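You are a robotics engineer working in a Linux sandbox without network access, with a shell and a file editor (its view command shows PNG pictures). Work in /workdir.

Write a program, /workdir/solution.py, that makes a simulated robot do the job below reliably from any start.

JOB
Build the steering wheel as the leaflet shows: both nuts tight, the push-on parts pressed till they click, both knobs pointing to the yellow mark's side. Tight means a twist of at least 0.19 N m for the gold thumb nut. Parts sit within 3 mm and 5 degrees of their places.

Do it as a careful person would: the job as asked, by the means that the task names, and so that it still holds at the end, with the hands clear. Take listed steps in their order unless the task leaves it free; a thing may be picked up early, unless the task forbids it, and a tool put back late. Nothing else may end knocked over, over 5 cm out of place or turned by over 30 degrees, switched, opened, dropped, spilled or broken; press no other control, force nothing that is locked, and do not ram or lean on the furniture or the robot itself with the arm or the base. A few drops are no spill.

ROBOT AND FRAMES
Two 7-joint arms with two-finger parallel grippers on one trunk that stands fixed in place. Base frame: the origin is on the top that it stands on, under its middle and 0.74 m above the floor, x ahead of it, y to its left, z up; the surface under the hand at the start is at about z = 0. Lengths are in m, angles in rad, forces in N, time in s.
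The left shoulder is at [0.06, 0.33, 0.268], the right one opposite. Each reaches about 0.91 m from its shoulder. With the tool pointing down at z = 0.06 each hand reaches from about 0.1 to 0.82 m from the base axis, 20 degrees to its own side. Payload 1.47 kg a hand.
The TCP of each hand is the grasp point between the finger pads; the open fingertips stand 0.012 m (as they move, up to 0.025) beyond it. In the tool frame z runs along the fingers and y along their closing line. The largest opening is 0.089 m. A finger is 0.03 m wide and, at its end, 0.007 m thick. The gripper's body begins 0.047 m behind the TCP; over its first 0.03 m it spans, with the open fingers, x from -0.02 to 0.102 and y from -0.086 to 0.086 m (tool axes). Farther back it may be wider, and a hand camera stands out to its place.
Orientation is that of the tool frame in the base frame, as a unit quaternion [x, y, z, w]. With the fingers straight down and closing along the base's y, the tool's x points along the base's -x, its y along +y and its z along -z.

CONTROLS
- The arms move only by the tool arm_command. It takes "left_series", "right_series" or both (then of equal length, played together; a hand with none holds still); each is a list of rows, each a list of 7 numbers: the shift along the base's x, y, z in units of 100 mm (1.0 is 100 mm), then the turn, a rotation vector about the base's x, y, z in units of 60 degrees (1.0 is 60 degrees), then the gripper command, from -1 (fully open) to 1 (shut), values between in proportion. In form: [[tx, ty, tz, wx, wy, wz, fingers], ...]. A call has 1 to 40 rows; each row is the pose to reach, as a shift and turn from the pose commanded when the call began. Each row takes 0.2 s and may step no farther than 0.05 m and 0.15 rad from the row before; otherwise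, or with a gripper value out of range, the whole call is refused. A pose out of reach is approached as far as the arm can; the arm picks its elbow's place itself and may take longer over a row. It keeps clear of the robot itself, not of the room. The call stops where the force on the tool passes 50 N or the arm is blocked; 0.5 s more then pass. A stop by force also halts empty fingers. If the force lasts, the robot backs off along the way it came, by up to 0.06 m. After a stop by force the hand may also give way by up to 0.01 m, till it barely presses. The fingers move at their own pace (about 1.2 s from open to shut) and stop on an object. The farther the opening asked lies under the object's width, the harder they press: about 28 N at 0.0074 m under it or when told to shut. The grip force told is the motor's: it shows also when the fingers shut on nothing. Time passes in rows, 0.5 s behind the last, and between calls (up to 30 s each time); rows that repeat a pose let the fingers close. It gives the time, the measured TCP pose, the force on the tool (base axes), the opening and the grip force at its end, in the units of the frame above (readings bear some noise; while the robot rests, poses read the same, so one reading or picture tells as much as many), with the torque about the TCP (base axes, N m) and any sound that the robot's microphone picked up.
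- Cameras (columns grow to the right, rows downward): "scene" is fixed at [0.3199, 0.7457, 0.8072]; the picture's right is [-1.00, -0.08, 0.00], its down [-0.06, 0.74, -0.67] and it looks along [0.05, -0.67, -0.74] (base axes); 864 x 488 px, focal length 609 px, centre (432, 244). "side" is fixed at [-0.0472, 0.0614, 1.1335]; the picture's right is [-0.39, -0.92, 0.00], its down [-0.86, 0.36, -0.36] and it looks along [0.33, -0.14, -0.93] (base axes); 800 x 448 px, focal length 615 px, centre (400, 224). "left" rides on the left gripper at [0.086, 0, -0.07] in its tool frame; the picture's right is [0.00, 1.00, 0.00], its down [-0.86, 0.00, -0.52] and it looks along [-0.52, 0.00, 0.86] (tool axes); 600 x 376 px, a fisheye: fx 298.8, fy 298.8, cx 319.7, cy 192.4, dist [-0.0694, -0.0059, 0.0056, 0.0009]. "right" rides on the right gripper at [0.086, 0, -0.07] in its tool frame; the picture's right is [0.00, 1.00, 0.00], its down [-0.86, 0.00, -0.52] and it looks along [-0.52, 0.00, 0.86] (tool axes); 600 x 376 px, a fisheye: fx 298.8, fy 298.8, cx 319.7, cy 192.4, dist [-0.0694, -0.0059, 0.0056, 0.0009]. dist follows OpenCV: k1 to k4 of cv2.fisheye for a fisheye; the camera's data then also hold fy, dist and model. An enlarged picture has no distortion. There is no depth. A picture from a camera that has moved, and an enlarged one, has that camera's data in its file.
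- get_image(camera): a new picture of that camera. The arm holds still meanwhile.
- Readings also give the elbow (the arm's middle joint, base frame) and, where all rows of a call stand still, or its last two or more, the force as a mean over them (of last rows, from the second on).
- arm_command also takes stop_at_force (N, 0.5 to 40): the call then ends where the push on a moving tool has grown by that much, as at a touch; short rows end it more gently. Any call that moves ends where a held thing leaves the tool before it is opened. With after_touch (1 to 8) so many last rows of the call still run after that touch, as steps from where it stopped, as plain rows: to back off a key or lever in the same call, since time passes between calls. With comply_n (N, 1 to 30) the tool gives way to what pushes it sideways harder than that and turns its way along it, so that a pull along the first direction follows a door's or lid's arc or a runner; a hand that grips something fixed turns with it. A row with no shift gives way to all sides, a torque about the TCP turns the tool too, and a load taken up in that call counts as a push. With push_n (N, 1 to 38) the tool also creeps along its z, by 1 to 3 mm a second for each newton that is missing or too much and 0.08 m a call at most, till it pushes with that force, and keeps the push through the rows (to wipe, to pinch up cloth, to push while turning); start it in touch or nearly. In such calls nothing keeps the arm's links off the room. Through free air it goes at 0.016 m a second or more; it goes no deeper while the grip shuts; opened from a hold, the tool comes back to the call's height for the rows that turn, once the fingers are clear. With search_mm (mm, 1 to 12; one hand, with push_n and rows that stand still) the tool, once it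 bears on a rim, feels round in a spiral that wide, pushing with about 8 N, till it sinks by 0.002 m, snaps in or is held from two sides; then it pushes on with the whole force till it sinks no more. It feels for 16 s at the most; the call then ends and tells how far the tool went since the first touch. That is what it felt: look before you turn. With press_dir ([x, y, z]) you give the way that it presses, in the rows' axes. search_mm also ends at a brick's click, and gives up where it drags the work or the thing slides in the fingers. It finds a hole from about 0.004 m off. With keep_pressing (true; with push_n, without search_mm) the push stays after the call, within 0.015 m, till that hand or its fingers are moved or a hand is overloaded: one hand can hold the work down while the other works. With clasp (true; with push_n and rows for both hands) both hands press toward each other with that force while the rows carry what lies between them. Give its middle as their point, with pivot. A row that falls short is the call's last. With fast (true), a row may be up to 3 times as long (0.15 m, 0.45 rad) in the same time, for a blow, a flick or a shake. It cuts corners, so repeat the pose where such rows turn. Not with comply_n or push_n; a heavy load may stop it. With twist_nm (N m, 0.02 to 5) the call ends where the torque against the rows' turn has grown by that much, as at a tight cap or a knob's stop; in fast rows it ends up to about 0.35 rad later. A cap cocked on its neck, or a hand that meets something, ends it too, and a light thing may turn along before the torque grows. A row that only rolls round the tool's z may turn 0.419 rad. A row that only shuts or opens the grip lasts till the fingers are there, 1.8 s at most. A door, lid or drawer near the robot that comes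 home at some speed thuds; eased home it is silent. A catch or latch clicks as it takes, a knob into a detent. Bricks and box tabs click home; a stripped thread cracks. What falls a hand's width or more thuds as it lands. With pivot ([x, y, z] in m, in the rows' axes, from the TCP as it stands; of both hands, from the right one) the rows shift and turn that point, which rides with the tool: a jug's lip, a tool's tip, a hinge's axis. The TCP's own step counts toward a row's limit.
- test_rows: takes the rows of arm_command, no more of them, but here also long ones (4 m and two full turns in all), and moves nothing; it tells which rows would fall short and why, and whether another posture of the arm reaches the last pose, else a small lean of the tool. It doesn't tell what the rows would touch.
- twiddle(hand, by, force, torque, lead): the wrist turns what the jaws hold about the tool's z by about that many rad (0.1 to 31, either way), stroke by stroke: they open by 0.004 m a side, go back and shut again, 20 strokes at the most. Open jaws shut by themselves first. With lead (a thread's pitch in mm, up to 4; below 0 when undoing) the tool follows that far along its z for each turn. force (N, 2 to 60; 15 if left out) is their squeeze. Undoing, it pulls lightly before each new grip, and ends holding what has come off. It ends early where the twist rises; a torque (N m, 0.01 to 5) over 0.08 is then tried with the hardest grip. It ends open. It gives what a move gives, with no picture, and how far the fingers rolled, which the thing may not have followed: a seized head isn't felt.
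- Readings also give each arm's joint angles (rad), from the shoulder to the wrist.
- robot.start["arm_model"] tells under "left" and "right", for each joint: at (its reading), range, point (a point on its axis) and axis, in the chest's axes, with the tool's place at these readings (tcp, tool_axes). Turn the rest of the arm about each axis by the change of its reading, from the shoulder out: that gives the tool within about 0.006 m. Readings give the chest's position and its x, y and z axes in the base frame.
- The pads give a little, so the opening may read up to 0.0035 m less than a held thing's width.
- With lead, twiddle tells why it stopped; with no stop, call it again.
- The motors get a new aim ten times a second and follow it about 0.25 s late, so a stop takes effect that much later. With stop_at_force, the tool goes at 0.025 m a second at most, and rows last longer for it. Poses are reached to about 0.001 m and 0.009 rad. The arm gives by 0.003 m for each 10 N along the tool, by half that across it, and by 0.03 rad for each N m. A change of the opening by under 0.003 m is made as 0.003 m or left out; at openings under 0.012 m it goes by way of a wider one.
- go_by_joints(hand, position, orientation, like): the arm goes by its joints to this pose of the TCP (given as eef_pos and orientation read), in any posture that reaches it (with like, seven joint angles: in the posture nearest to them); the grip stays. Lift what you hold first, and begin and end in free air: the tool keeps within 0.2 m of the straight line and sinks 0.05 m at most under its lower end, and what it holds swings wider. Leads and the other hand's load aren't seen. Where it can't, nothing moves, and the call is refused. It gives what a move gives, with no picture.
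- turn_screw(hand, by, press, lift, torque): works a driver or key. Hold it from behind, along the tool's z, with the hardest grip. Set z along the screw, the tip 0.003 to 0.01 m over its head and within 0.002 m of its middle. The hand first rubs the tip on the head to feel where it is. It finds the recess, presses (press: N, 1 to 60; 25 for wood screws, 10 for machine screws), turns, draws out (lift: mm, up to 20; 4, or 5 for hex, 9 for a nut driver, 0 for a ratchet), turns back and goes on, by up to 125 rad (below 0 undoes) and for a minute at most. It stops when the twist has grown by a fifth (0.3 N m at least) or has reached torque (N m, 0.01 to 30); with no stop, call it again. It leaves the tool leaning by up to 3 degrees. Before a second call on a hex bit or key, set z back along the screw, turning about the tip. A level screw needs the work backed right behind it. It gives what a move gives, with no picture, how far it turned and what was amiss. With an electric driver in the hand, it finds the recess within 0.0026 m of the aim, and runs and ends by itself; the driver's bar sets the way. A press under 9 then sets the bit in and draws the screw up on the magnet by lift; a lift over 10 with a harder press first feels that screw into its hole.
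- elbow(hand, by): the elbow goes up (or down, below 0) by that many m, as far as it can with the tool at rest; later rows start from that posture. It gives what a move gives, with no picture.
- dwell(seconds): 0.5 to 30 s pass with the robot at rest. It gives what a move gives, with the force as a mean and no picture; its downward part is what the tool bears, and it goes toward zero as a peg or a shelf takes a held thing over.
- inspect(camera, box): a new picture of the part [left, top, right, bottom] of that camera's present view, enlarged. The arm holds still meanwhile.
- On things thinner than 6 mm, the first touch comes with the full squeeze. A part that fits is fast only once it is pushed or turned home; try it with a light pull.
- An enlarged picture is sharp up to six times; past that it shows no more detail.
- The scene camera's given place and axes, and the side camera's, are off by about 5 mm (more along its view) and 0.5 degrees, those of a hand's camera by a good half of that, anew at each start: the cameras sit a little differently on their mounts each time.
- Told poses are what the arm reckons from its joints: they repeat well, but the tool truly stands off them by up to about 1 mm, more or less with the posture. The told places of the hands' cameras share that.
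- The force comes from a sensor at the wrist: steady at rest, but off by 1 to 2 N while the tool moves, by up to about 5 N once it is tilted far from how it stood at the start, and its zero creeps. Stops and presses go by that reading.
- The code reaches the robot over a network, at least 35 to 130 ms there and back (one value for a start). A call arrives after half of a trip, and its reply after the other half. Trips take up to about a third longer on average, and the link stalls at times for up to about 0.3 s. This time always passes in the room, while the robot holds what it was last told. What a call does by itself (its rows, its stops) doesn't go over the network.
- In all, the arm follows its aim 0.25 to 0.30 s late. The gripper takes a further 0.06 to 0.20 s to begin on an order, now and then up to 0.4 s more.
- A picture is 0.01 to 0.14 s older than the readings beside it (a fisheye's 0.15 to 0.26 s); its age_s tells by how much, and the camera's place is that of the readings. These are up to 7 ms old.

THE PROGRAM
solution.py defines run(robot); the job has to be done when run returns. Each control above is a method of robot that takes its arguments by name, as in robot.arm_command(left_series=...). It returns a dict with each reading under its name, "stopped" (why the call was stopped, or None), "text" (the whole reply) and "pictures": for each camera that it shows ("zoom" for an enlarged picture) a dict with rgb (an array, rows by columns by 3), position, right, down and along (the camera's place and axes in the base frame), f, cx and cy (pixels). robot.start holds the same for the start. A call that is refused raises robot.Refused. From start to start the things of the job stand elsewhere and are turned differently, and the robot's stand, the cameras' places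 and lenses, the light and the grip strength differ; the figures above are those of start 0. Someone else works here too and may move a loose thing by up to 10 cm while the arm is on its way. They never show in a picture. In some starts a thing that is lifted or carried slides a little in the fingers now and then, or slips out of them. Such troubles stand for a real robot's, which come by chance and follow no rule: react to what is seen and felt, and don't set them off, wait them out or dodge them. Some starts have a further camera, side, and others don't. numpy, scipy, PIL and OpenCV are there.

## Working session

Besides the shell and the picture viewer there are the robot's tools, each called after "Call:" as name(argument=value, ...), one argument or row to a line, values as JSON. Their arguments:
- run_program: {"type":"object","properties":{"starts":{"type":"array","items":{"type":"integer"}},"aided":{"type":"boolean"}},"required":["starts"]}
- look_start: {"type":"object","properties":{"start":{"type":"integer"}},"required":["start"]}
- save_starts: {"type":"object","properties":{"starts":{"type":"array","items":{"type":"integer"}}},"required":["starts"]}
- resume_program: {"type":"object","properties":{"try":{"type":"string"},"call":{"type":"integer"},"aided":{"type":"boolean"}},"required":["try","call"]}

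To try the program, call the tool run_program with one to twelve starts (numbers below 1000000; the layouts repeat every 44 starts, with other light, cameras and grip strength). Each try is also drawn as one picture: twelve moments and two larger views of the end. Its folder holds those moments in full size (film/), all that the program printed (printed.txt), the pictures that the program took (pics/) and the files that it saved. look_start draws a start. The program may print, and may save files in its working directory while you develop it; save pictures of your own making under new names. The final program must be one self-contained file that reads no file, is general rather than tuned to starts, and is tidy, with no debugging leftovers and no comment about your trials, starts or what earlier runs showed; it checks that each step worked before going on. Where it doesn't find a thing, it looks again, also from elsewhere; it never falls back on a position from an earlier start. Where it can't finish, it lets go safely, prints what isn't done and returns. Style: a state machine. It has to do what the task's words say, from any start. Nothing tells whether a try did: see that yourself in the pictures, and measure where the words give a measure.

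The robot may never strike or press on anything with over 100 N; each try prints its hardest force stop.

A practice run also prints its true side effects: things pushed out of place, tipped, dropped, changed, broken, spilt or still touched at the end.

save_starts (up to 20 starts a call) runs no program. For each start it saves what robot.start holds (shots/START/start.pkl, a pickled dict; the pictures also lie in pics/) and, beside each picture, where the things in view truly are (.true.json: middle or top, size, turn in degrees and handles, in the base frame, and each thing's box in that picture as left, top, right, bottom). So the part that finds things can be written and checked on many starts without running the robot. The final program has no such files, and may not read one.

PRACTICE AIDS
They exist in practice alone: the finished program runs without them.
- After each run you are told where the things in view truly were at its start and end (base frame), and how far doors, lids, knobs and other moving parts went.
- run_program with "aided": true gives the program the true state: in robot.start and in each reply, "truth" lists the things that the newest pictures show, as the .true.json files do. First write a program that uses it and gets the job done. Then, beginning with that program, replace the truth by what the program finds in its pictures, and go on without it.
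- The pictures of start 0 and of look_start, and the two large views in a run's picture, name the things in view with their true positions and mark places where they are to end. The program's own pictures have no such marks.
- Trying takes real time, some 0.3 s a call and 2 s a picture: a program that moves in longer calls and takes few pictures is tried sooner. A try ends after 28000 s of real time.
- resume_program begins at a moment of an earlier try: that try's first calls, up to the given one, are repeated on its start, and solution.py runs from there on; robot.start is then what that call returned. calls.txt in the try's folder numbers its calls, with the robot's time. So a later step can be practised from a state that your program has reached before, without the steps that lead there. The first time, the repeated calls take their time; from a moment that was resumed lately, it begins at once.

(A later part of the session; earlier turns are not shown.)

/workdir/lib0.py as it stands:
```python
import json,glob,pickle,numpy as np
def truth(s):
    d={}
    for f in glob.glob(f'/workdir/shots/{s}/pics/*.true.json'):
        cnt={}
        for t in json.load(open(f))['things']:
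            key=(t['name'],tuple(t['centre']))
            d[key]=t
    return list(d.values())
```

View /workdir/v/lay0.png

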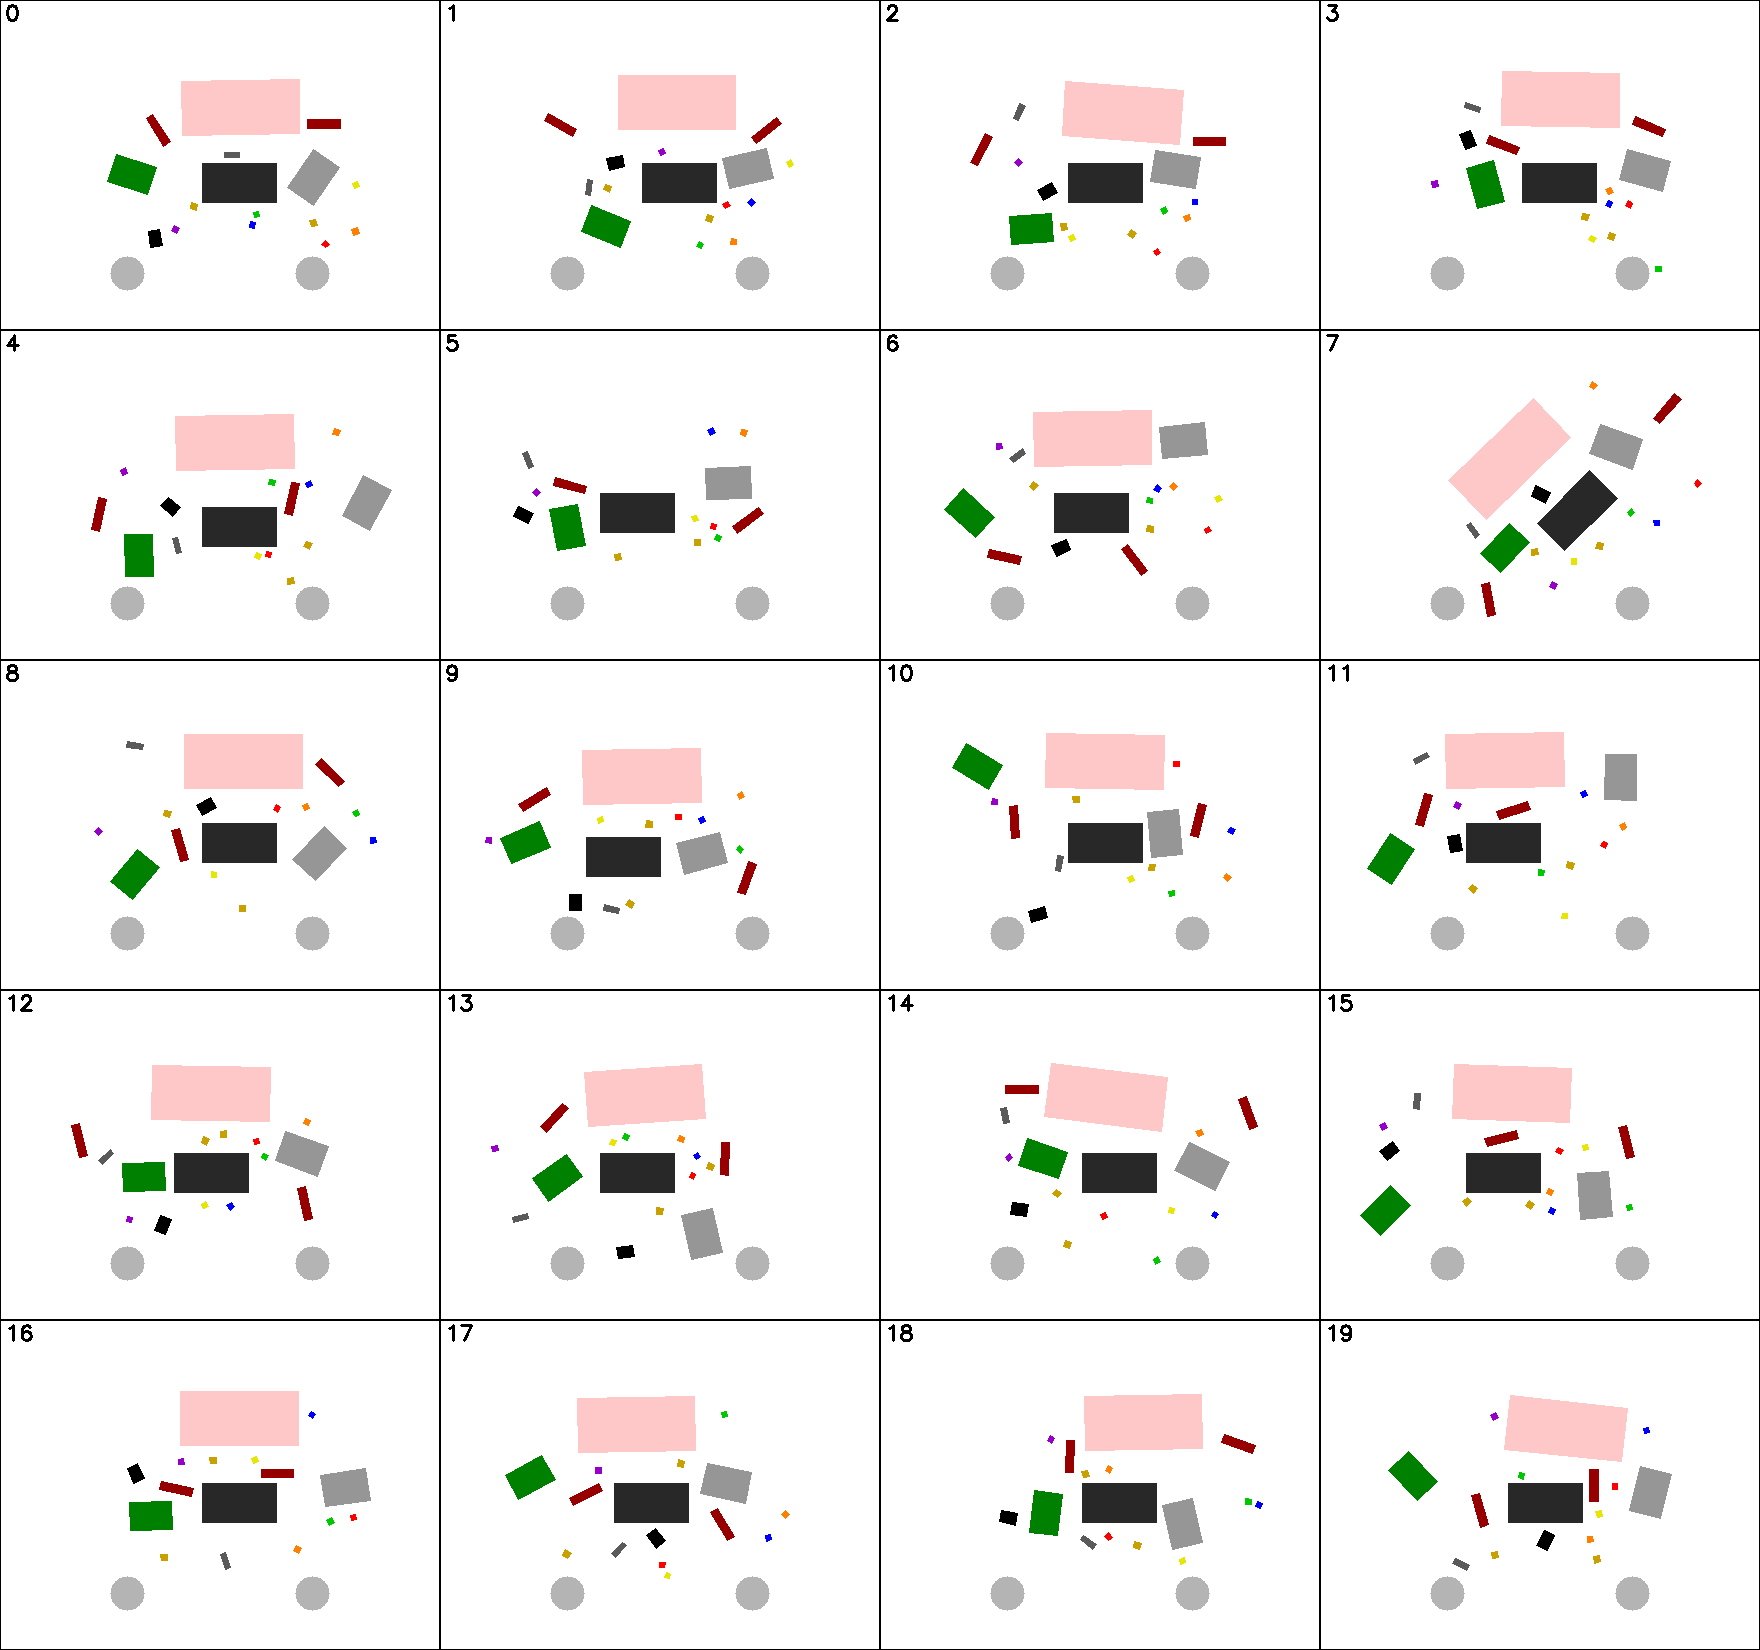

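View /workdir/v/lay1.png

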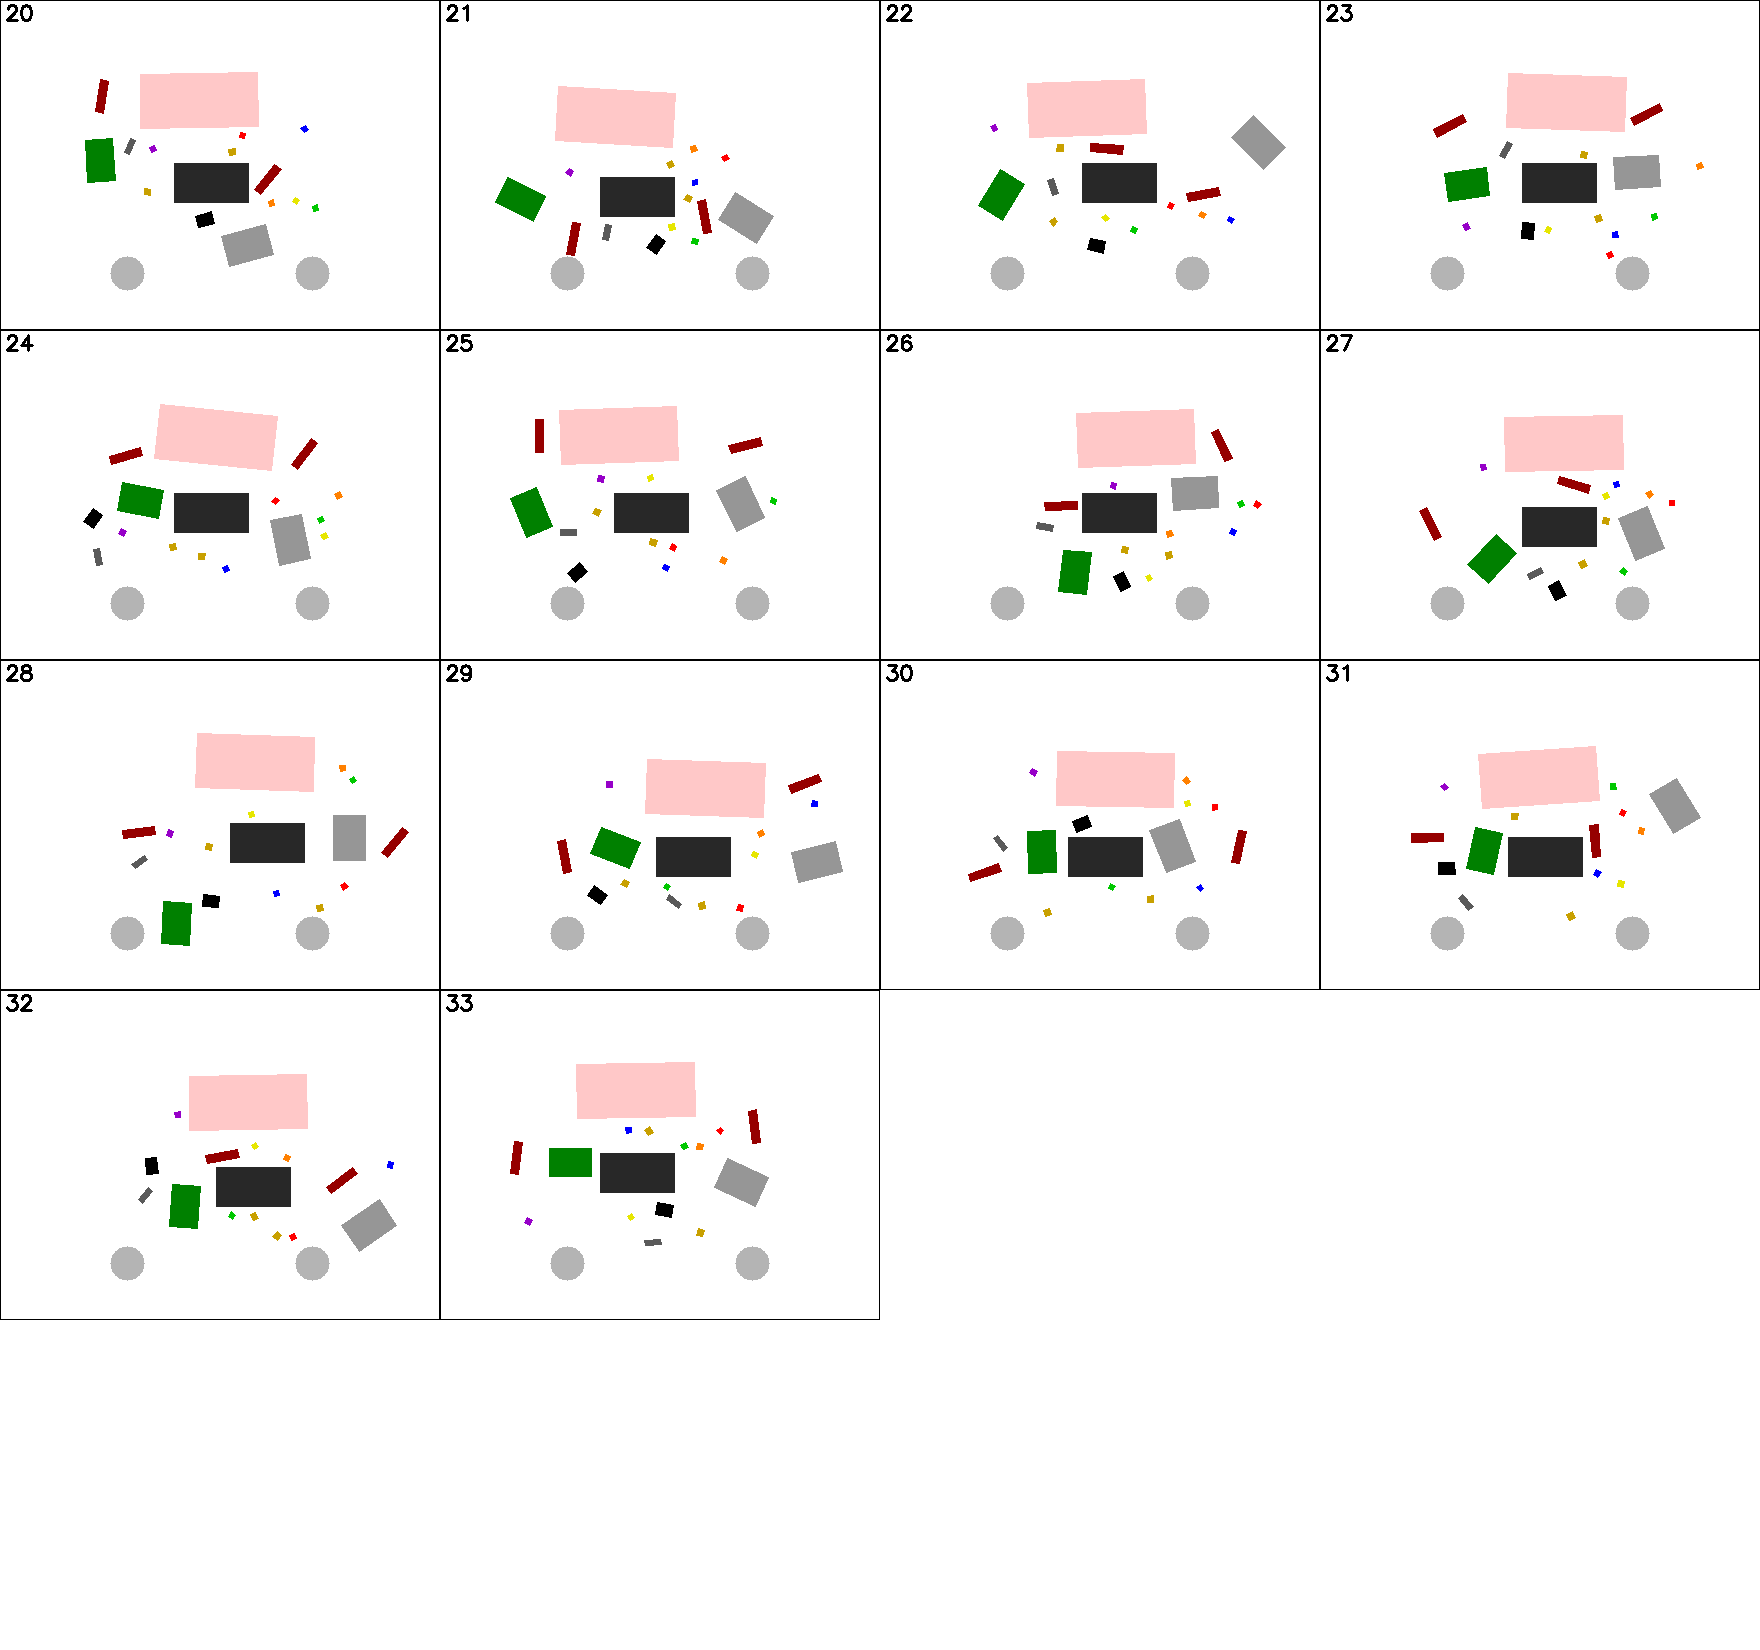

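```bash
cd /workdir; cat > base.py <<'E'
import numpy as np, cv2, time, pickle
from scipy.spatial.transform import Rotation as Rot
DOWN=np.diag([-1.,1,-1])
def Rz(a): return Rot.from_rotvec([0,0,a]).as_matrix()
def down(yaw=0,pitch=0): return Rz(yaw)@Rot.from_rotvec([0,pitch,0]).as_matrix()@DOWN
class B:
    def __init__(s,robot):
        s.r=robot; s.last=robot.start; s.g={h:1-2*robot.start[h+'_finger_gap']/0.0888 for h in('left','right')}
        for h in s.g:
            s.g[h]=float(np.clip(s.g[h],-1,1))
            if robot.start[h+'_gripper_force']>3: s.g[h]=1
        s.n=0
    def pos(s,h): return np.array(s.last[h+'_eef_pos'])
    def R(s,h): return Rot.from_quat(s.last[h+'_orientation']).as_matrix()
    def say(s,h,tag=''):
        l=s.last
        print(tag,'t=%.1f'%l['clock'],h,l[h+'_eef_pos'],np.round(Rot.from_matrix(s.R(h)@DOWN.T).as_rotvec(degrees=True),1),'F',l[h+'_force'],'M',l[h+'_moment'],'gap',l[h+'_finger_gap'],l[h+'_gripper_force'],'stop',l['stopped'],[x for x in l['text'].split('\n') if not x.startswith(('left_','right_','clock','chest'))])
    def move(s,h,p=None,R=None,g=None,step=0.045,hold=0,quiet=False,**kw):
        p0,R0=s.pos(h),s.R(h)
        p=p0 if p is None else np.array(p,float); R=R0 if R is None else R
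        if g is not None: s.g[h]=g
        w=Rot.from_matrix(R@R0.T).as_rotvec(); d=p-p0
        n=int(max(1,np.ceil(np.linalg.norm(d)/step),np.ceil(np.linalg.norm(w)/0.14)))
        rows=[[*(d*10*k/n),*(w/(np.pi/3)*k/n),s.g[h]] for k in range(1,n+1)]
        rows+=[rows[-1]]*hold
        s.last=s.r.arm_command(**{h+'_series':[[float(x) for x in r] for r in rows]},**kw)
        if not quiet: s.say(h,'move')
        return s.last
    def rel(s,h,d,**kw): return s.move(h,s.pos(h)+np.array(d),**kw)
    def grip(s,h,gap):
        return s.move(h,g=float(np.clip(1-2*gap/0.0888,-1,1)))
    def save(s,name,p):
        cv2.imwrite(name+'.png',p['rgb'][...,::-1]); pickle.dump(p,open(name+'.pkl','wb'))
    def pic(s,c,name):
        r=s.r.get_image(camera=c); p=r['pictures'][c]; s.save(name,p); return p
    def zoom(s,c,box,name):
        r=s.r.inspect(camera=c,box=[int(b) for b in box]); p=r['pictures']['zoom']; s.save(name,p); return p
E
cat > mk.sh <<'E'
#!/bin/bash
cat /workdir/base.py - > /workdir/solution.py
E
chmod +x mk.sh
./mk.sh <<'E'
def run(robot):
    b=B(robot)
    b.move('left',[0.3,0.35,0.35])
    r=b.move('right',[0.36,-0.074,0.30],down(0,-0.3))
    print(r['text']); print(r.keys(), r['pictures'].keys())
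    b.pic('right','a0')
    t=time.time()
    p=b.zoom('right',[140,60,500,290],'a1'); print({k:(v if k!='rgb' else v.shape) for k,v in p.items()})
    print(time.time()-t)
    r=robot.inspect(camera='right',box=[280,150,380,250]); print(r['text'],r.keys()); print({k:(v if k!='rgb' else v.shape) for k,v in r['pictures']['zoom'].items()})
    print(dir(robot))
E
```

```text
(no output)
```

Call:
run_program(
  starts=[0],
  aided=true,
)

```text
start 0: the program ran to its end; ended at 5 s after 5 calls; force stops 0; side effects: none; picture: runs/003_start0/film.png
truly, at the start (base frame, m): green circuit board middle [0.413, 0.314, 0.006], turned 72.0 degrees; aluminium face plate middle [0.402, -0.335, 0.008], turned -35.0 degrees; dash display middle [0.185, 0.231, 0.01], turned 9.0 degrees; shift light bar middle [0.482, -0.043, 0.006], turned 89.0 degrees; gold thumb nut middle [0.298, 0.093, 0.008], turned 76.0 degrees; gold thumb nut middle [0.24, -0.334, 0.008], turned 11.0 degrees; orange knob middle [0.209, -0.484, 0.009], turned -69.0 degrees; purple knob middle [0.215, 0.16, 0.009], turned -30.0 degrees; red button cap middle [0.164, -0.377, 0.007], turned 44.0 degrees; yellow button cap middle [0.375, -0.485, 0.007], turned 113.0 degrees; green button cap middle [0.271, -0.13, 0.007], turned 101.0 degrees; blue button cap middle [0.232, -0.116, 0.007], turned -101.0 degrees; red hand grip middle [0.57, 0.22, 0.01], turned 123.0 degrees; red hand grip middle [0.593, -0.371, 0.01], turned 0.0 degrees; carbon wheel plate middle [0.381, -0.07, 0.044], turned -90.0 degrees; leaflet middle [0.652, -0.074, 0.133], turned -89.0 degrees
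truly, at the end (base frame, m): green circuit board middle [0.413, 0.314, 0.006], turned 72.0 degrees; aluminium face plate middle [0.402, -0.335, 0.008], turned -35.0 degrees; dash display middle [0.185, 0.231, 0.01], turned 9.0 degrees; shift light bar middle [0.482, -0.043, 0.006], turned 89.0 degrees; gold thumb nut middle [0.298, 0.093, 0.008], turned 76.0 degrees; gold thumb nut middle [0.24, -0.334, 0.008], turned 11.0 degrees; orange knob middle [0.209, -0.484, 0.009], turned -69.0 degrees; purple knob middle [0.215, 0.16, 0.009], turned -30.0 degrees; red button cap middle [0.164, -0.377, 0.007], turned 44.0 degrees; yellow button cap middle [0.375, -0.485, 0.007], turned 113.0 degrees; green button cap middle [0.271, -0.13, 0.007], turned 101.0 degrees; blue button cap middle [0.232, -0.116, 0.007], turned -101.0 degrees; red hand grip middle [0.57, 0.22, 0.01], turned 123.0 degrees; red hand grip middle [0.593, -0.371, 0.01], turned 0.0 degrees; carbon wheel plate middle [0.381, -0.07, 0.044], turned -90.0 degrees; leaflet middle [0.652, -0.074, 0.133], turned -89.0 degrees
0.01] gap 0.0888 0.1 stop None ["right joints allow a turn about the tool's z of: [6.109, -1.571]"]
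clock: 4.9
left_eef_pos: [0.3008, 0.3491, 0.3508]
left_orientation: [0.001, 1.0, 0.0, 0.0]
left_force: [-0.1, -0.3, 0.2]
left_moment: [0.04, -0.02, 0.0]
left_finger_gap: 0.0888
left_gripper_force: 0.1
left_joint angles: [0.656, -0.92, -0.405, 2.325, -0.321, 1.689, -2.78]
left_elbow: [-0.089, 0.4711, 0.4838]
right_eef_pos: [0.3608, -0.0747, 0.3004]
right_orientation: [0.0, 0.989, -0.001, 0.149]
right_force: [-0.2, -0.1, 0.0]
right_moment: [0.02, -0.04, -0.01]
right_finger_gap: 0.0888
right_gripper_force: 0.1
right_joint angles: [1.41, -0.52, -0.482, 2.316, -0.525, 1.166, -1.997]
right_elbow: [0.067, -0.438, 0.5451]
right joints allow a turn about the tool's z of: [6.109, -1.571]
chest position: [-0.0001, 0.0, 0.268]
chest axes: [[1.0, 0.0, 0.0], [0.0, 1.0, 0.0], [0.0, 0.0, 1.0]]
dict_keys(['stopped', 'text', 'clock', 'left_eef_pos', 'left_orientation', 'left_force', 'left_moment', 'left_finger_gap', 'left_gripper_force', 'left_joint angles', 'left_elbow', 'right_eef_pos', 'right_orientation', 'right_force', 'right_moment', 'right_finger_gap', 'right_gripper_force', 'right_joint angles', 'right_elbow', "right joints allow a turn about the tool's z of", 'chest position', 'chest axes', 'truth', 'pictures']) dict_keys([])
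{'position': array([ 0.2587, -0.0748,  0.341 ]), 'right': array([ 1.e-04,  1.e+00, -2.e-04]), 'down': array([0.6636, 0.    , 0.7482]), 'along': array([ 7.482e-01, -2.000e-04, -6.636e-01]), 'f': 375.3, 'cx': 299.1, 'cy': 333.3, 'age_s': 0.185, 'rgb': (600, 600, 3)}
1.3694989681243896
5.82 times; it has an f, cx and cy of its own dict_keys(['stopped', 'text', '5.82 times; it has an f, cx and cy of its own', 'truth', 'pictures'])
{'position': array([ 0.2587, -0.0748,  0.3409]), 'right': array([ 1.e-04,  1.e+00, -3.e-04]), 'down': array([6.635e-01, 1.000e-04, 7.482e-01]), 'along': array([ 7.482e-01, -3.000e-04, -6.635e-01]), 'f': 1739.5, 'cx': 236.7, 'cy': 253.2, 'age_s': 0.209, 'rgb': (600, 600, 3)}
['Refused', '__class__', '__delattr__', '__dict__', '__dir__', '__doc__', '__eq__', '__firstlineno__', '__format__', '__ge__', '__getattr__', '__getattribute__', '__getstate__', '__gt__', '__hash__', '__init__', '__init_subclass__', '__le__', '__lt__', '__module__', '__ne__', '__new__', '__reduce__', '__reduce_ex__', '__repr__', '__setattr__', '__sizeof__', '__static_attributes__', '__str__', '__subclasshook__', '__weakref__', '_answer', '_n', 'start']
```

```bash
cd /workdir; ls -R runs/003_start0 | head -60; cat runs/003_start0/calls.txt; head -c 1500 runs/003_start0/printed.txt; ls
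```

```text
runs/003_start0:
a0.pkl
a0.png
a1.pkl
a1.png
calls.txt
film
film.png
pics
printed.txt
solution.py

runs/003_start0/film:
00_0s.png
01_0s.png
02_0s.png
03_5s.png
04_5s.png
05_5s.png
06_5s.png
07_5s.png
08_5s.png
09_5s.png
10_5s.png
11_5s.png

runs/003_start0/pics:
000_left.json
000_left.png
000_right.json
000_right.png
000_scene.json
000_scene.png
000_side.json
000_side.png
003_right.json
003_right.png
004_zoom.json
004_zoom.png
005_zoom.json
005_zoom.png
1 2.6 s arm_command
2 4.9 s arm_command
3 4.9 s get_image
4 5.0 s inspect
5 5.1 s inspect
move t=2.6 left [0.3008, 0.3491, 0.3507] [ 0.   0.  -0.1] F [0.0, -0.3, 0.2] M [0.04, -0.01, 0.0] gap 0.0888 0.0 stop None ["left joints allow a turn about the tool's z of: [1.571, -6.283]"]
move t=4.9 right [0.3608, -0.0747, 0.3004] [ -0.1 -17.1   0. ] F [-0.2, -0.1, 0.0] M [0.02, -0.04, -0.01] gap 0.0888 0.1 stop None ["right joints allow a turn about the tool's z of: [6.109, -1.571]"]
clock: 4.9
left_eef_pos: [0.3008, 0.3491, 0.3508]
left_orientation: [0.001, 1.0, 0.0, 0.0]
left_force: [-0.1, -0.3, 0.2]
left_moment: [0.04, -0.02, 0.0]
left_finger_gap: 0.0888
left_gripper_force: 0.1
left_joint angles: [0.656, -0.92, -0.405, 2.325, -0.321, 1.689, -2.78]
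left_elbow: [-0.089, 0.4711, 0.4838]
right_eef_pos: [0.3608, -0.0747, 0.3004]
right_orientation: [0.0, 0.989, -0.001, 0.149]
right_force: [-0.2, -0.1, 0.0]
right_moment: [0.02, -0.04, -0.01]
right_finger_gap: 0.0888
right_gripper_force: 0.1
right_joint angles: [1.41, -0.52, -0.482, 2.316, -0.525, 1.166, -1.997]
right_elbow: [0.067, -0.438, 0.5451]
right joints allow a turn about the tool's z of: [6.109, -1.571]
chest position: [-0.0001, 0.0, 0.268]
chest axes: [[1.0, 0.0, 0.0], [0.0, 1.0, 0.0], [0.0, 0.0, 1.0]]
dict_keys(['stopped', 'text', 'clock', 'left_eef_pos', 'left_orientation', 'left_force', 'left_moment', 'left_finger_gap', 'left_gripper_force', 'left_joint angles', 'left_elbow', 'right_eef_pos', 'right_orientation', 'right_force', 'right_moment', 'right_finger_gap', 'right_gripper_force', 'right_joint angles', 'rightbase.py
lib0.py
mk.sh
pics
runs
shots
solution.py
start0
v
```

View /workdir/runs/003_start0/a0.png

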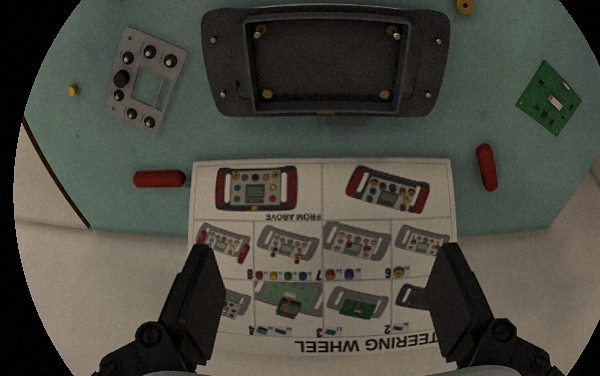

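View /workdir/runs/003_start0/a1.png

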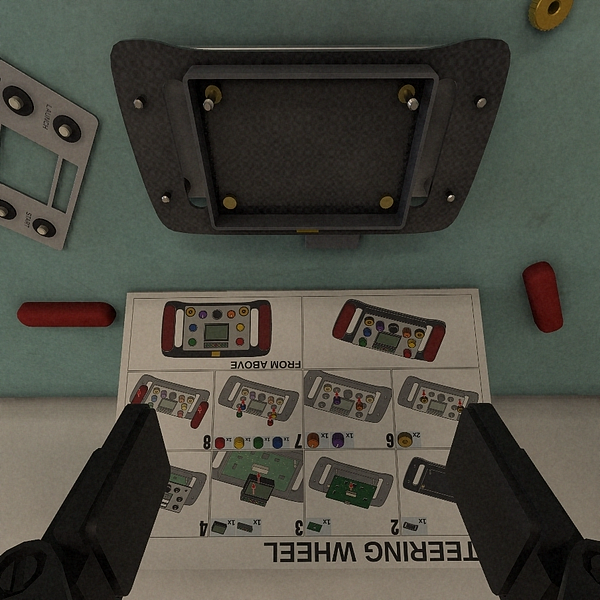

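```bash
cd /workdir; cat >> base.py <<'E'
def project(p,X):
    X=np.atleast_2d(np.array(X,float))-p['position']
    c=np.stack([X@p['right'],X@p['down'],X@p['along']],1)
    if p.get('model')=='fisheye':
        r=np.hypot(c[:,0],c[:,1]); th=np.arctan2(r,c[:,2]); k=p['dist']
        d=th*(1+k[0]*th**2+k[1]*th**4+k[2]*th**6+k[3]*th**8)/np.maximum(r,1e-9)
        return np.stack([p['cx']+p['f']*d*c[:,0],p['cy']+p['fy']*d*c[:,1]],1)
    return np.stack([p['cx']+p['f']*c[:,0]/c[:,2],p['cy']+p['f']*c[:,1]/c[:,2]],1)
def zat(b,c,p,X,half,name):
    u,v=project(p,X)[0]
    return b.zoom(c,[max(0,u-half),max(0,v-half),min(600,u+half),min(376,v+half)],name)
E
./mk.sh <<'E'
def run(robot):
    b=B(robot)
    b.move('left',[0.3,0.35,0.35])
    r=b.move('right',[0.46,-0.074,0.36],down(0,-0.6))
    p=b.pic('right','a0')
    for i,(z,) in enumerate([(0.2,),(0.135,),(0.06,)]):
        for j,y in enumerate([0.15,0.05,-0.05,-0.15]):
            zat(b,'right',p,[0.557+z*0.70,-0.074+y,z],56,f'l{i}{j}')
E
```

```text
(no output)
```

Call:
run_program(
  starts=[0],
)

```text
start 0: the program ran to its end; ended at 5 s after 15 calls; force stops 0; side effects: none; picture: runs/004_start0/film.png
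truly, at the start (base frame, m): green circuit board middle [0.413, 0.314, 0.006], turned 72.0 degrees; aluminium face plate middle [0.402, -0.335, 0.008], turned -35.0 degrees; dash display middle [0.185, 0.231, 0.01], turned 9.0 degrees; shift light bar middle [0.482, -0.043, 0.006], turned 89.0 degrees; gold thumb nut middle [0.298, 0.093, 0.008], turned 76.0 degrees; gold thumb nut middle [0.24, -0.334, 0.008], turned 11.0 degrees; orange knob middle [0.209, -0.484, 0.009], turned -69.0 degrees; purple knob middle [0.215, 0.16, 0.009], turned -30.0 degrees; red button cap middle [0.164, -0.377, 0.007], turned 44.0 degrees; yellow button cap middle [0.375, -0.485, 0.007], turned 113.0 degrees; green button cap middle [0.271, -0.13, 0.007], turned 101.0 degrees; blue button cap middle [0.232, -0.116, 0.007], turned -101.0 degrees; red hand grip middle [0.57, 0.22, 0.01], turned 123.0 degrees; red hand grip middle [0.593, -0.371, 0.01], turned 0.0 degrees; carbon wheel plate middle [0.381, -0.07, 0.044], turned -90.0 degrees; leaflet middle [0.652, -0.074, 0.133], turned -89.0 degrees
truly, at the end (base frame, m): green circuit board middle [0.413, 0.314, 0.006], turned 72.0 degrees; aluminium face plate middle [0.402, -0.335, 0.008], turned -35.0 degrees; dash display middle [0.185, 0.231, 0.01], turned 9.0 degrees; shift light bar middle [0.482, -0.043, 0.006], turned 89.0 degrees; gold thumb nut middle [0.298, 0.093, 0.008], turned 76.0 degrees; gold thumb nut middle [0.24, -0.334, 0.008], turned 11.0 degrees; orange knob middle [0.209, -0.484, 0.009], turned -69.0 degrees; purple knob middle [0.215, 0.16, 0.009], turned -30.0 degrees; red button cap middle [0.164, -0.377, 0.007], turned 44.0 degrees; yellow button cap middle [0.375, -0.485, 0.007], turned 113.0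 degrees; green button cap middle [0.271, -0.13, 0.007], turned 101.0 degrees; blue button cap middle [0.232, -0.116, 0.007], turned -101.0 degrees; red hand grip middle [0.57, 0.22, 0.01], turned 123.0 degrees; red hand grip middle [0.593, -0.371, 0.01], turned 0.0 degrees; carbon wheel plate middle [0.381, -0.07, 0.044], turned -90.0 degrees; leaflet middle [0.652, -0.074, 0.133], turned -89.0 degrees
move t=2.6 left [0.3008, 0.3491, 0.3507] [ 0.   0.  -0.1] F [0.0, -0.3, 0.2] M [0.04, -0.01, 0.0] gap 0.0888 0.0 stop None ["left joints allow a turn about the tool's z of: [1.571, -6.283]"]
move t=4.3 right [0.4601, -0.074, 0.36] [ -0.1 -34.1   0.3] F [0.1, -0.4, 0.0] M [0.05, 0.0, 0.01] gap 0.0888 0.1 stop None ["right joints allow a turn about the tool's z of: [6.283, -1.222]"]
```

```bash
cd /workdir; cat > mont.py <<'E'
import sys,cv2,numpy as np
def mont(out,files,cols,size=None,rot=False):
    ims=[cv2.imread(f) if isinstance(f,str) else f for f in files]
    if rot: ims=[i[::-1,::-1] for i in ims]
    if size: ims=[cv2.resize(i,(size,int(i.shape[0]*size/i.shape[1])),interpolation=cv2.INTER_AREA) for i in ims]
    H=max(i.shape[0] for i in ims);W=max(i.shape[1] for i in ims)
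    rows=-(-len(ims)//cols); o=np.zeros((rows*H,cols*W,3),np.uint8)
    for k,i in enumerate(ims): o[k//cols*H:k//cols*H+i.shape[0],k%cols*W:k%cols*W+i.shape[1]]=i
    cv2.imwrite(out,o)
if __name__=='__main__':
    a=sys.argv; mont(a[1],a[4:],int(a[2]),int(a[3]) or None)
E
python3 -c "
from mont import *
d='runs/004_start0/'
f=lambda n: np.clip(cv2.imread(d+n+'.png')*1.5,0,255).astype(np.uint8)
for i in range(3): mont(f'v/l{i}.png',[f(f'l{i}{j}') for j in range(4)],2,rot=True)
"
```

```text
(no output)
```

View /workdir/v/l0.png

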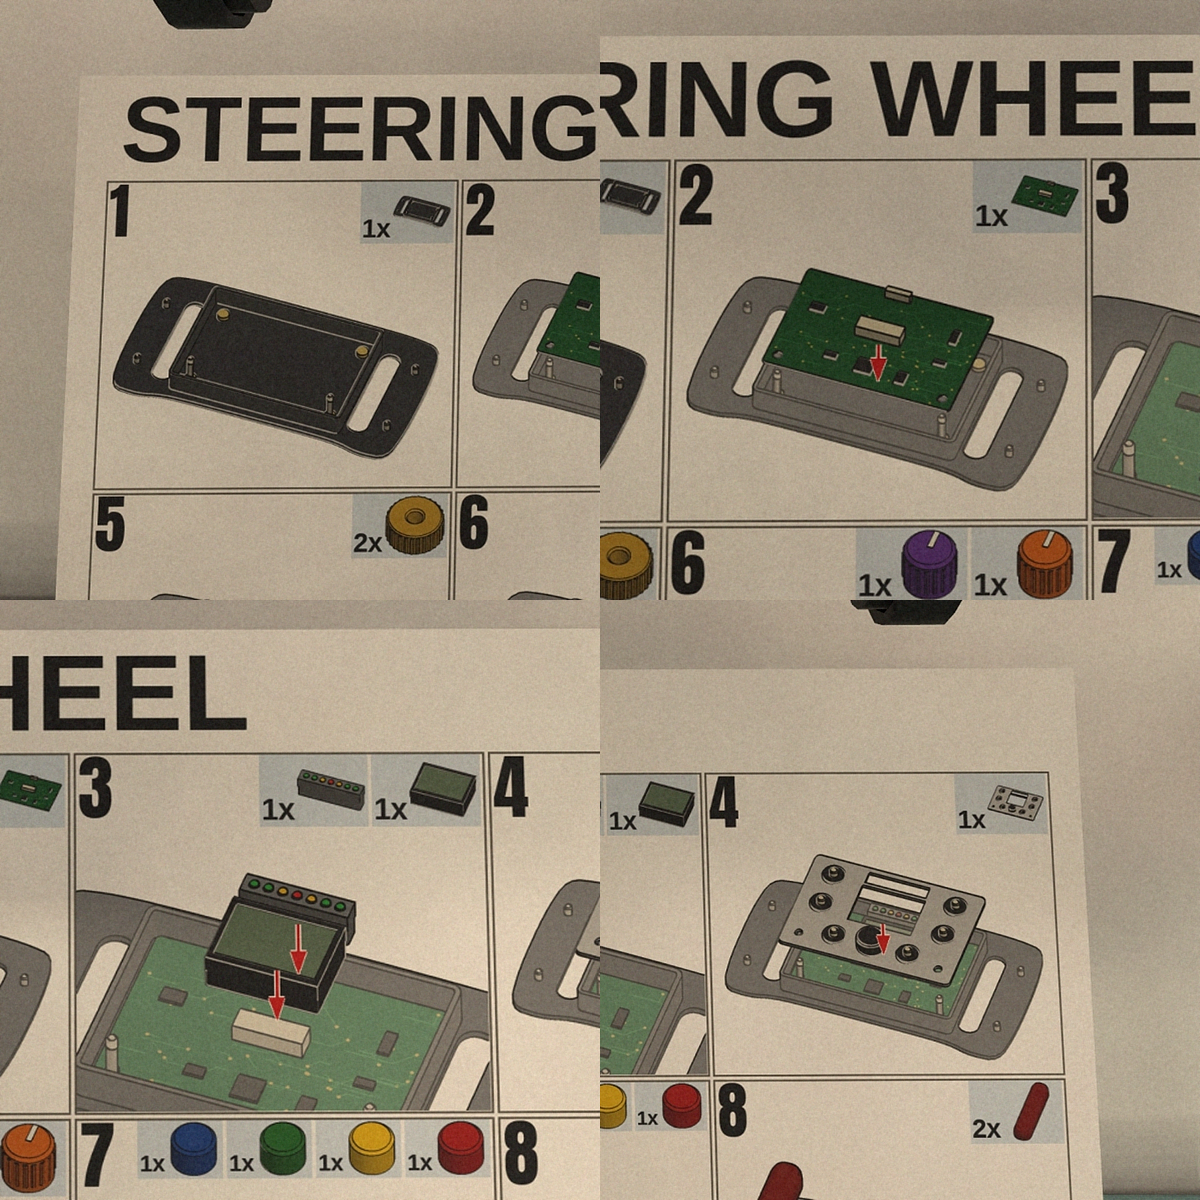

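View /workdir/v/l1.png

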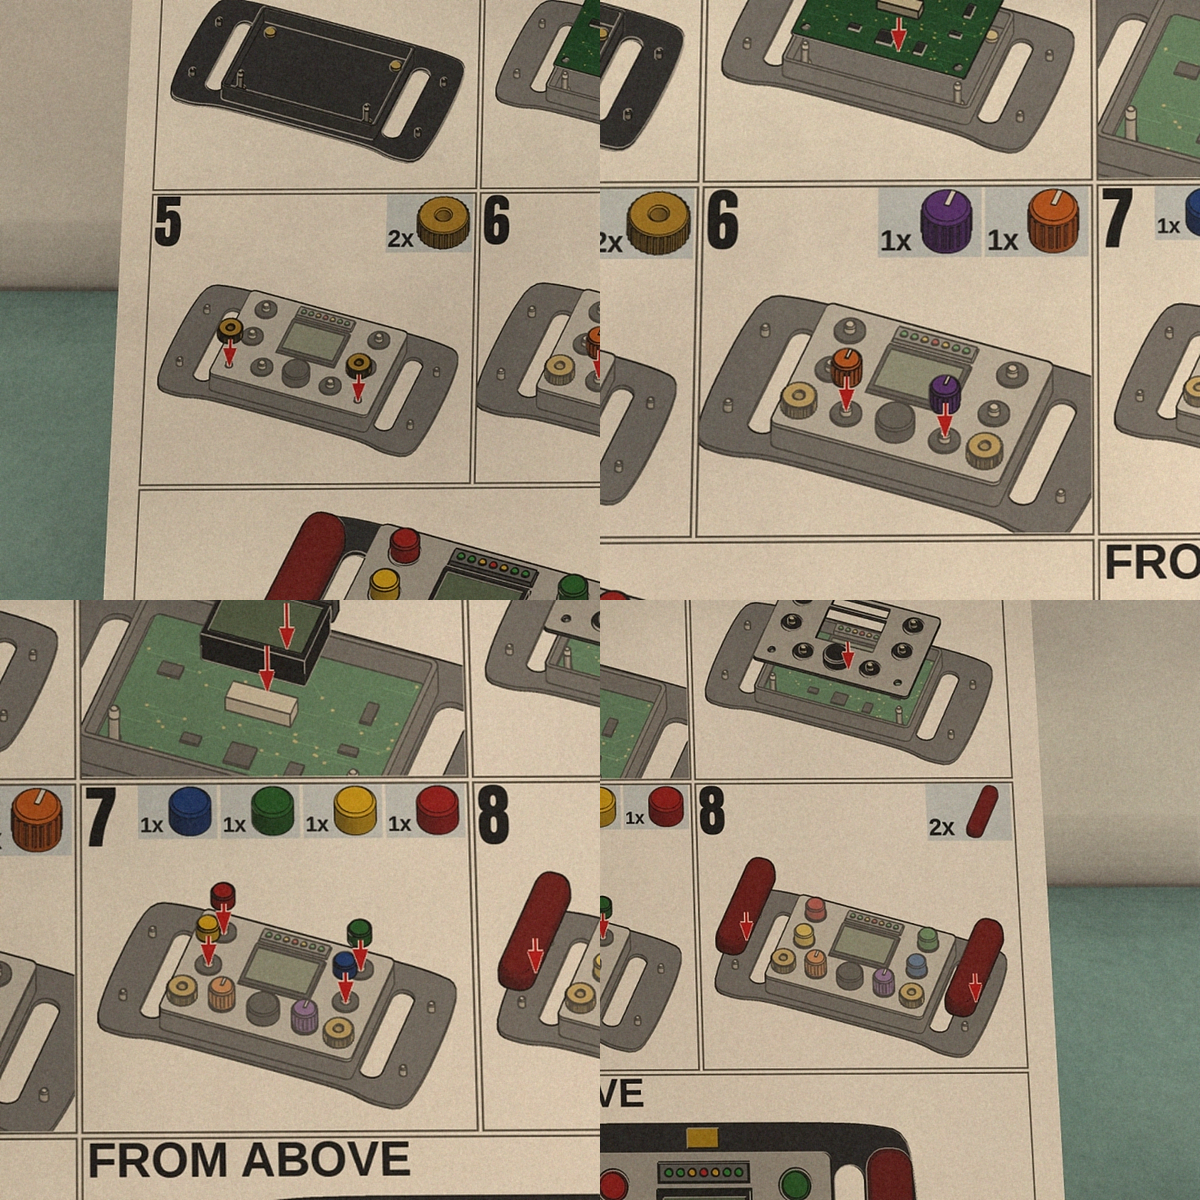

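View /workdir/v/l2.png

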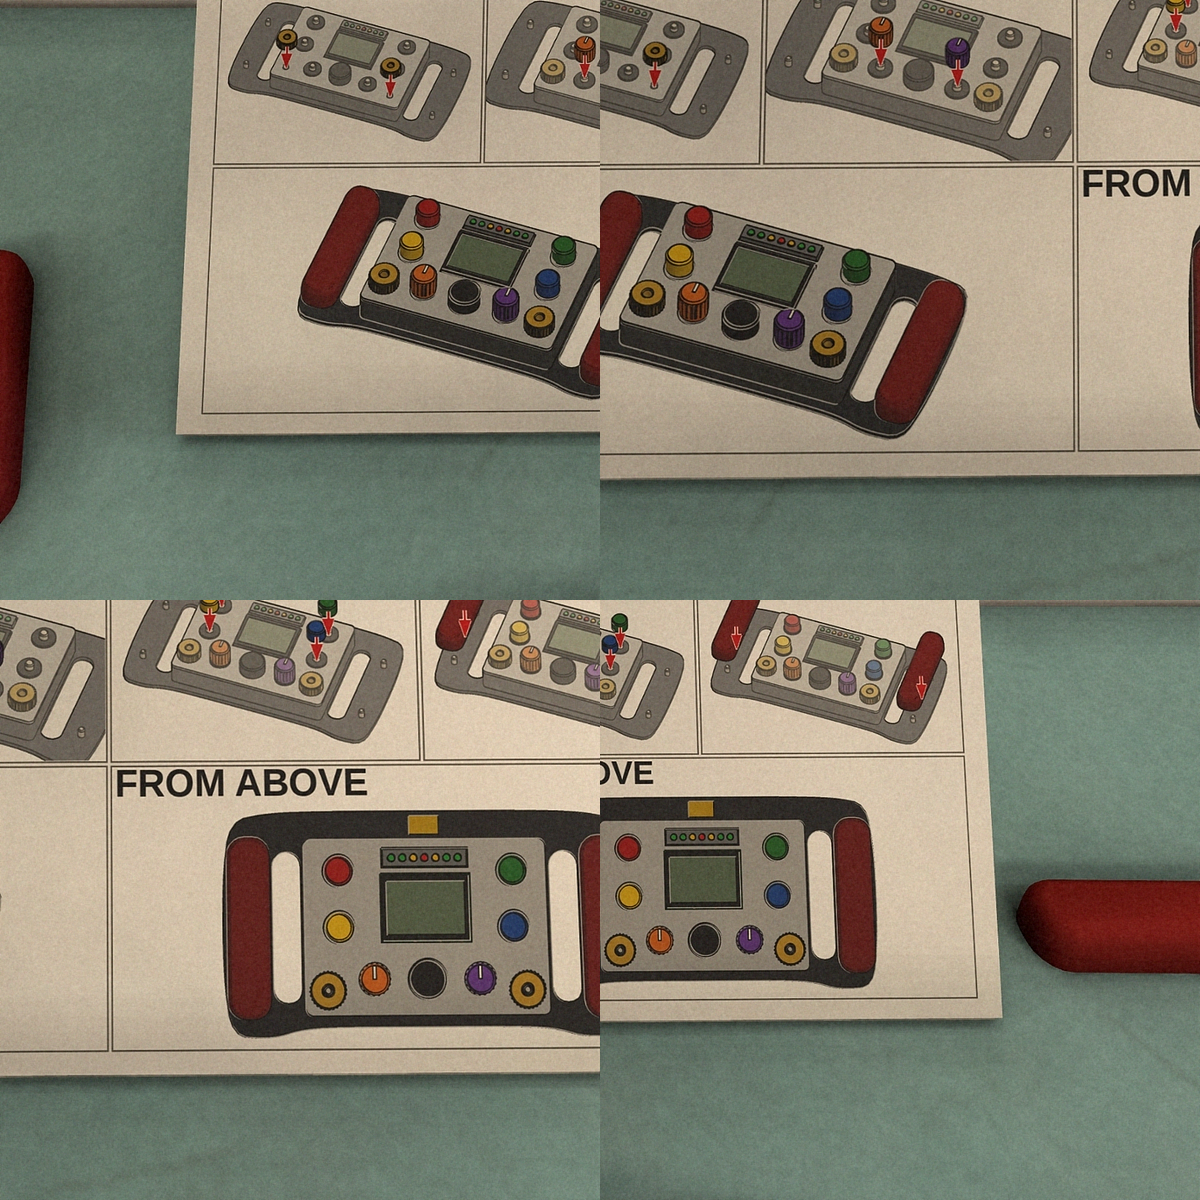

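```bash
cd /workdir; cat > leaf.py <<'E'
from lib0 import *
from base import project
from mont import mont
import cv2
out=[]
for s in range(34):
    T=truth(s); d=pickle.load(open(f'shots/{s}/start.pkl','rb'))
    l=[t for t in T if 'leaflet' in t['name']]
    if not l: continue
    l=l[0]; a=np.radians(l['yaw']); ex=np.array([np.cos(a),np.sin(a),0]); ey=np.array([-np.sin(a),np.cos(a),0])
    u,z=np.meshgrid(np.linspace(-0.21,0.21,300),np.linspace(0.1,0.0,90))
    X=np.array([*l['centre'][:2],0])+u[...,None]*ex+(-0.095+z*0.70)[...,None]*ey+z[...,None]*np.array([0,0,1])
    row=[]
    for c in('left','right','side'):
        p=d['pictures'][c]; uv=project(p,X.reshape(-1,3)).reshape(90,300,2).astype(np.float32)
        row.append(np.clip(cv2.remap(p['rgb'][...,::-1],uv[...,0],uv[...,1],cv2.INTER_CUBIC)*1.6,0,255).astype(np.uint8))
    im=np.hstack(row); cv2.putText(im,str(s),(5,20),0,.7,(0,0,255),2); out.append(im)
mont('v/leaf.png',out,2)
E
python3 leaf.py
./mk.sh <<'E'
def run(robot):
    b=B(robot)
    T=robot.start['truth']
    print(T if not isinstance(T,list) else T[0])
    things=[('wheel','right',[0.381,-0.07,0.05]),('face','right',[0.402,-0.335,0.008]),('nut','right',[0.24,-0.334,0.008]),('ocap','right',[0.375,-0.485,0.007]),('oknob','right',[0.209,-0.484,0.009]),
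      ('board','left',[0.413,0.314,0.006]),('disp','left',[0.185,0.231,0.01]),('grip','left',[0.57,0.22,0.01])]
    b.move('left',[0.3,0.35,0.3])
    for n,h,X in things:
        X=np.array(X)
        if n=='board': b.move('right',[0.35,-0.35,0.3])
        big=n in('wheel','face','board')
        b.move(h,X+np.array([0.04,0,0.13 if big else 0.08]),down(0,0))
        p=b.pic(h,n+'_f')
        zat(b,h,p,X,{'wheel':190,'face':140,'board':140,'grip':130,'disp':80}.get(n,45),n+'_z')
        if n=='wheel':
            for k,d in enumerate([(-0.04,0.065,0.01),(0.04,0.065,0),(-0.035,0.115,0),(0.035,0.115,0),(0.06,0,0)]):
                zat(b,h,p,X+np.array(d),45,f'wheel_d{k}')
        if n=='face':
            for k,d in enumerate([(0.03,0.03,0),(-0.03,0.03,0),(0.03,-0.03,0),(-0.03,-0.03,0)]):
                zat(b,h,p,X+np.array(d),60,f'face_d{k}')
        b.rel(h,[0,0,0.1])
E
```

```text
(no output)
```

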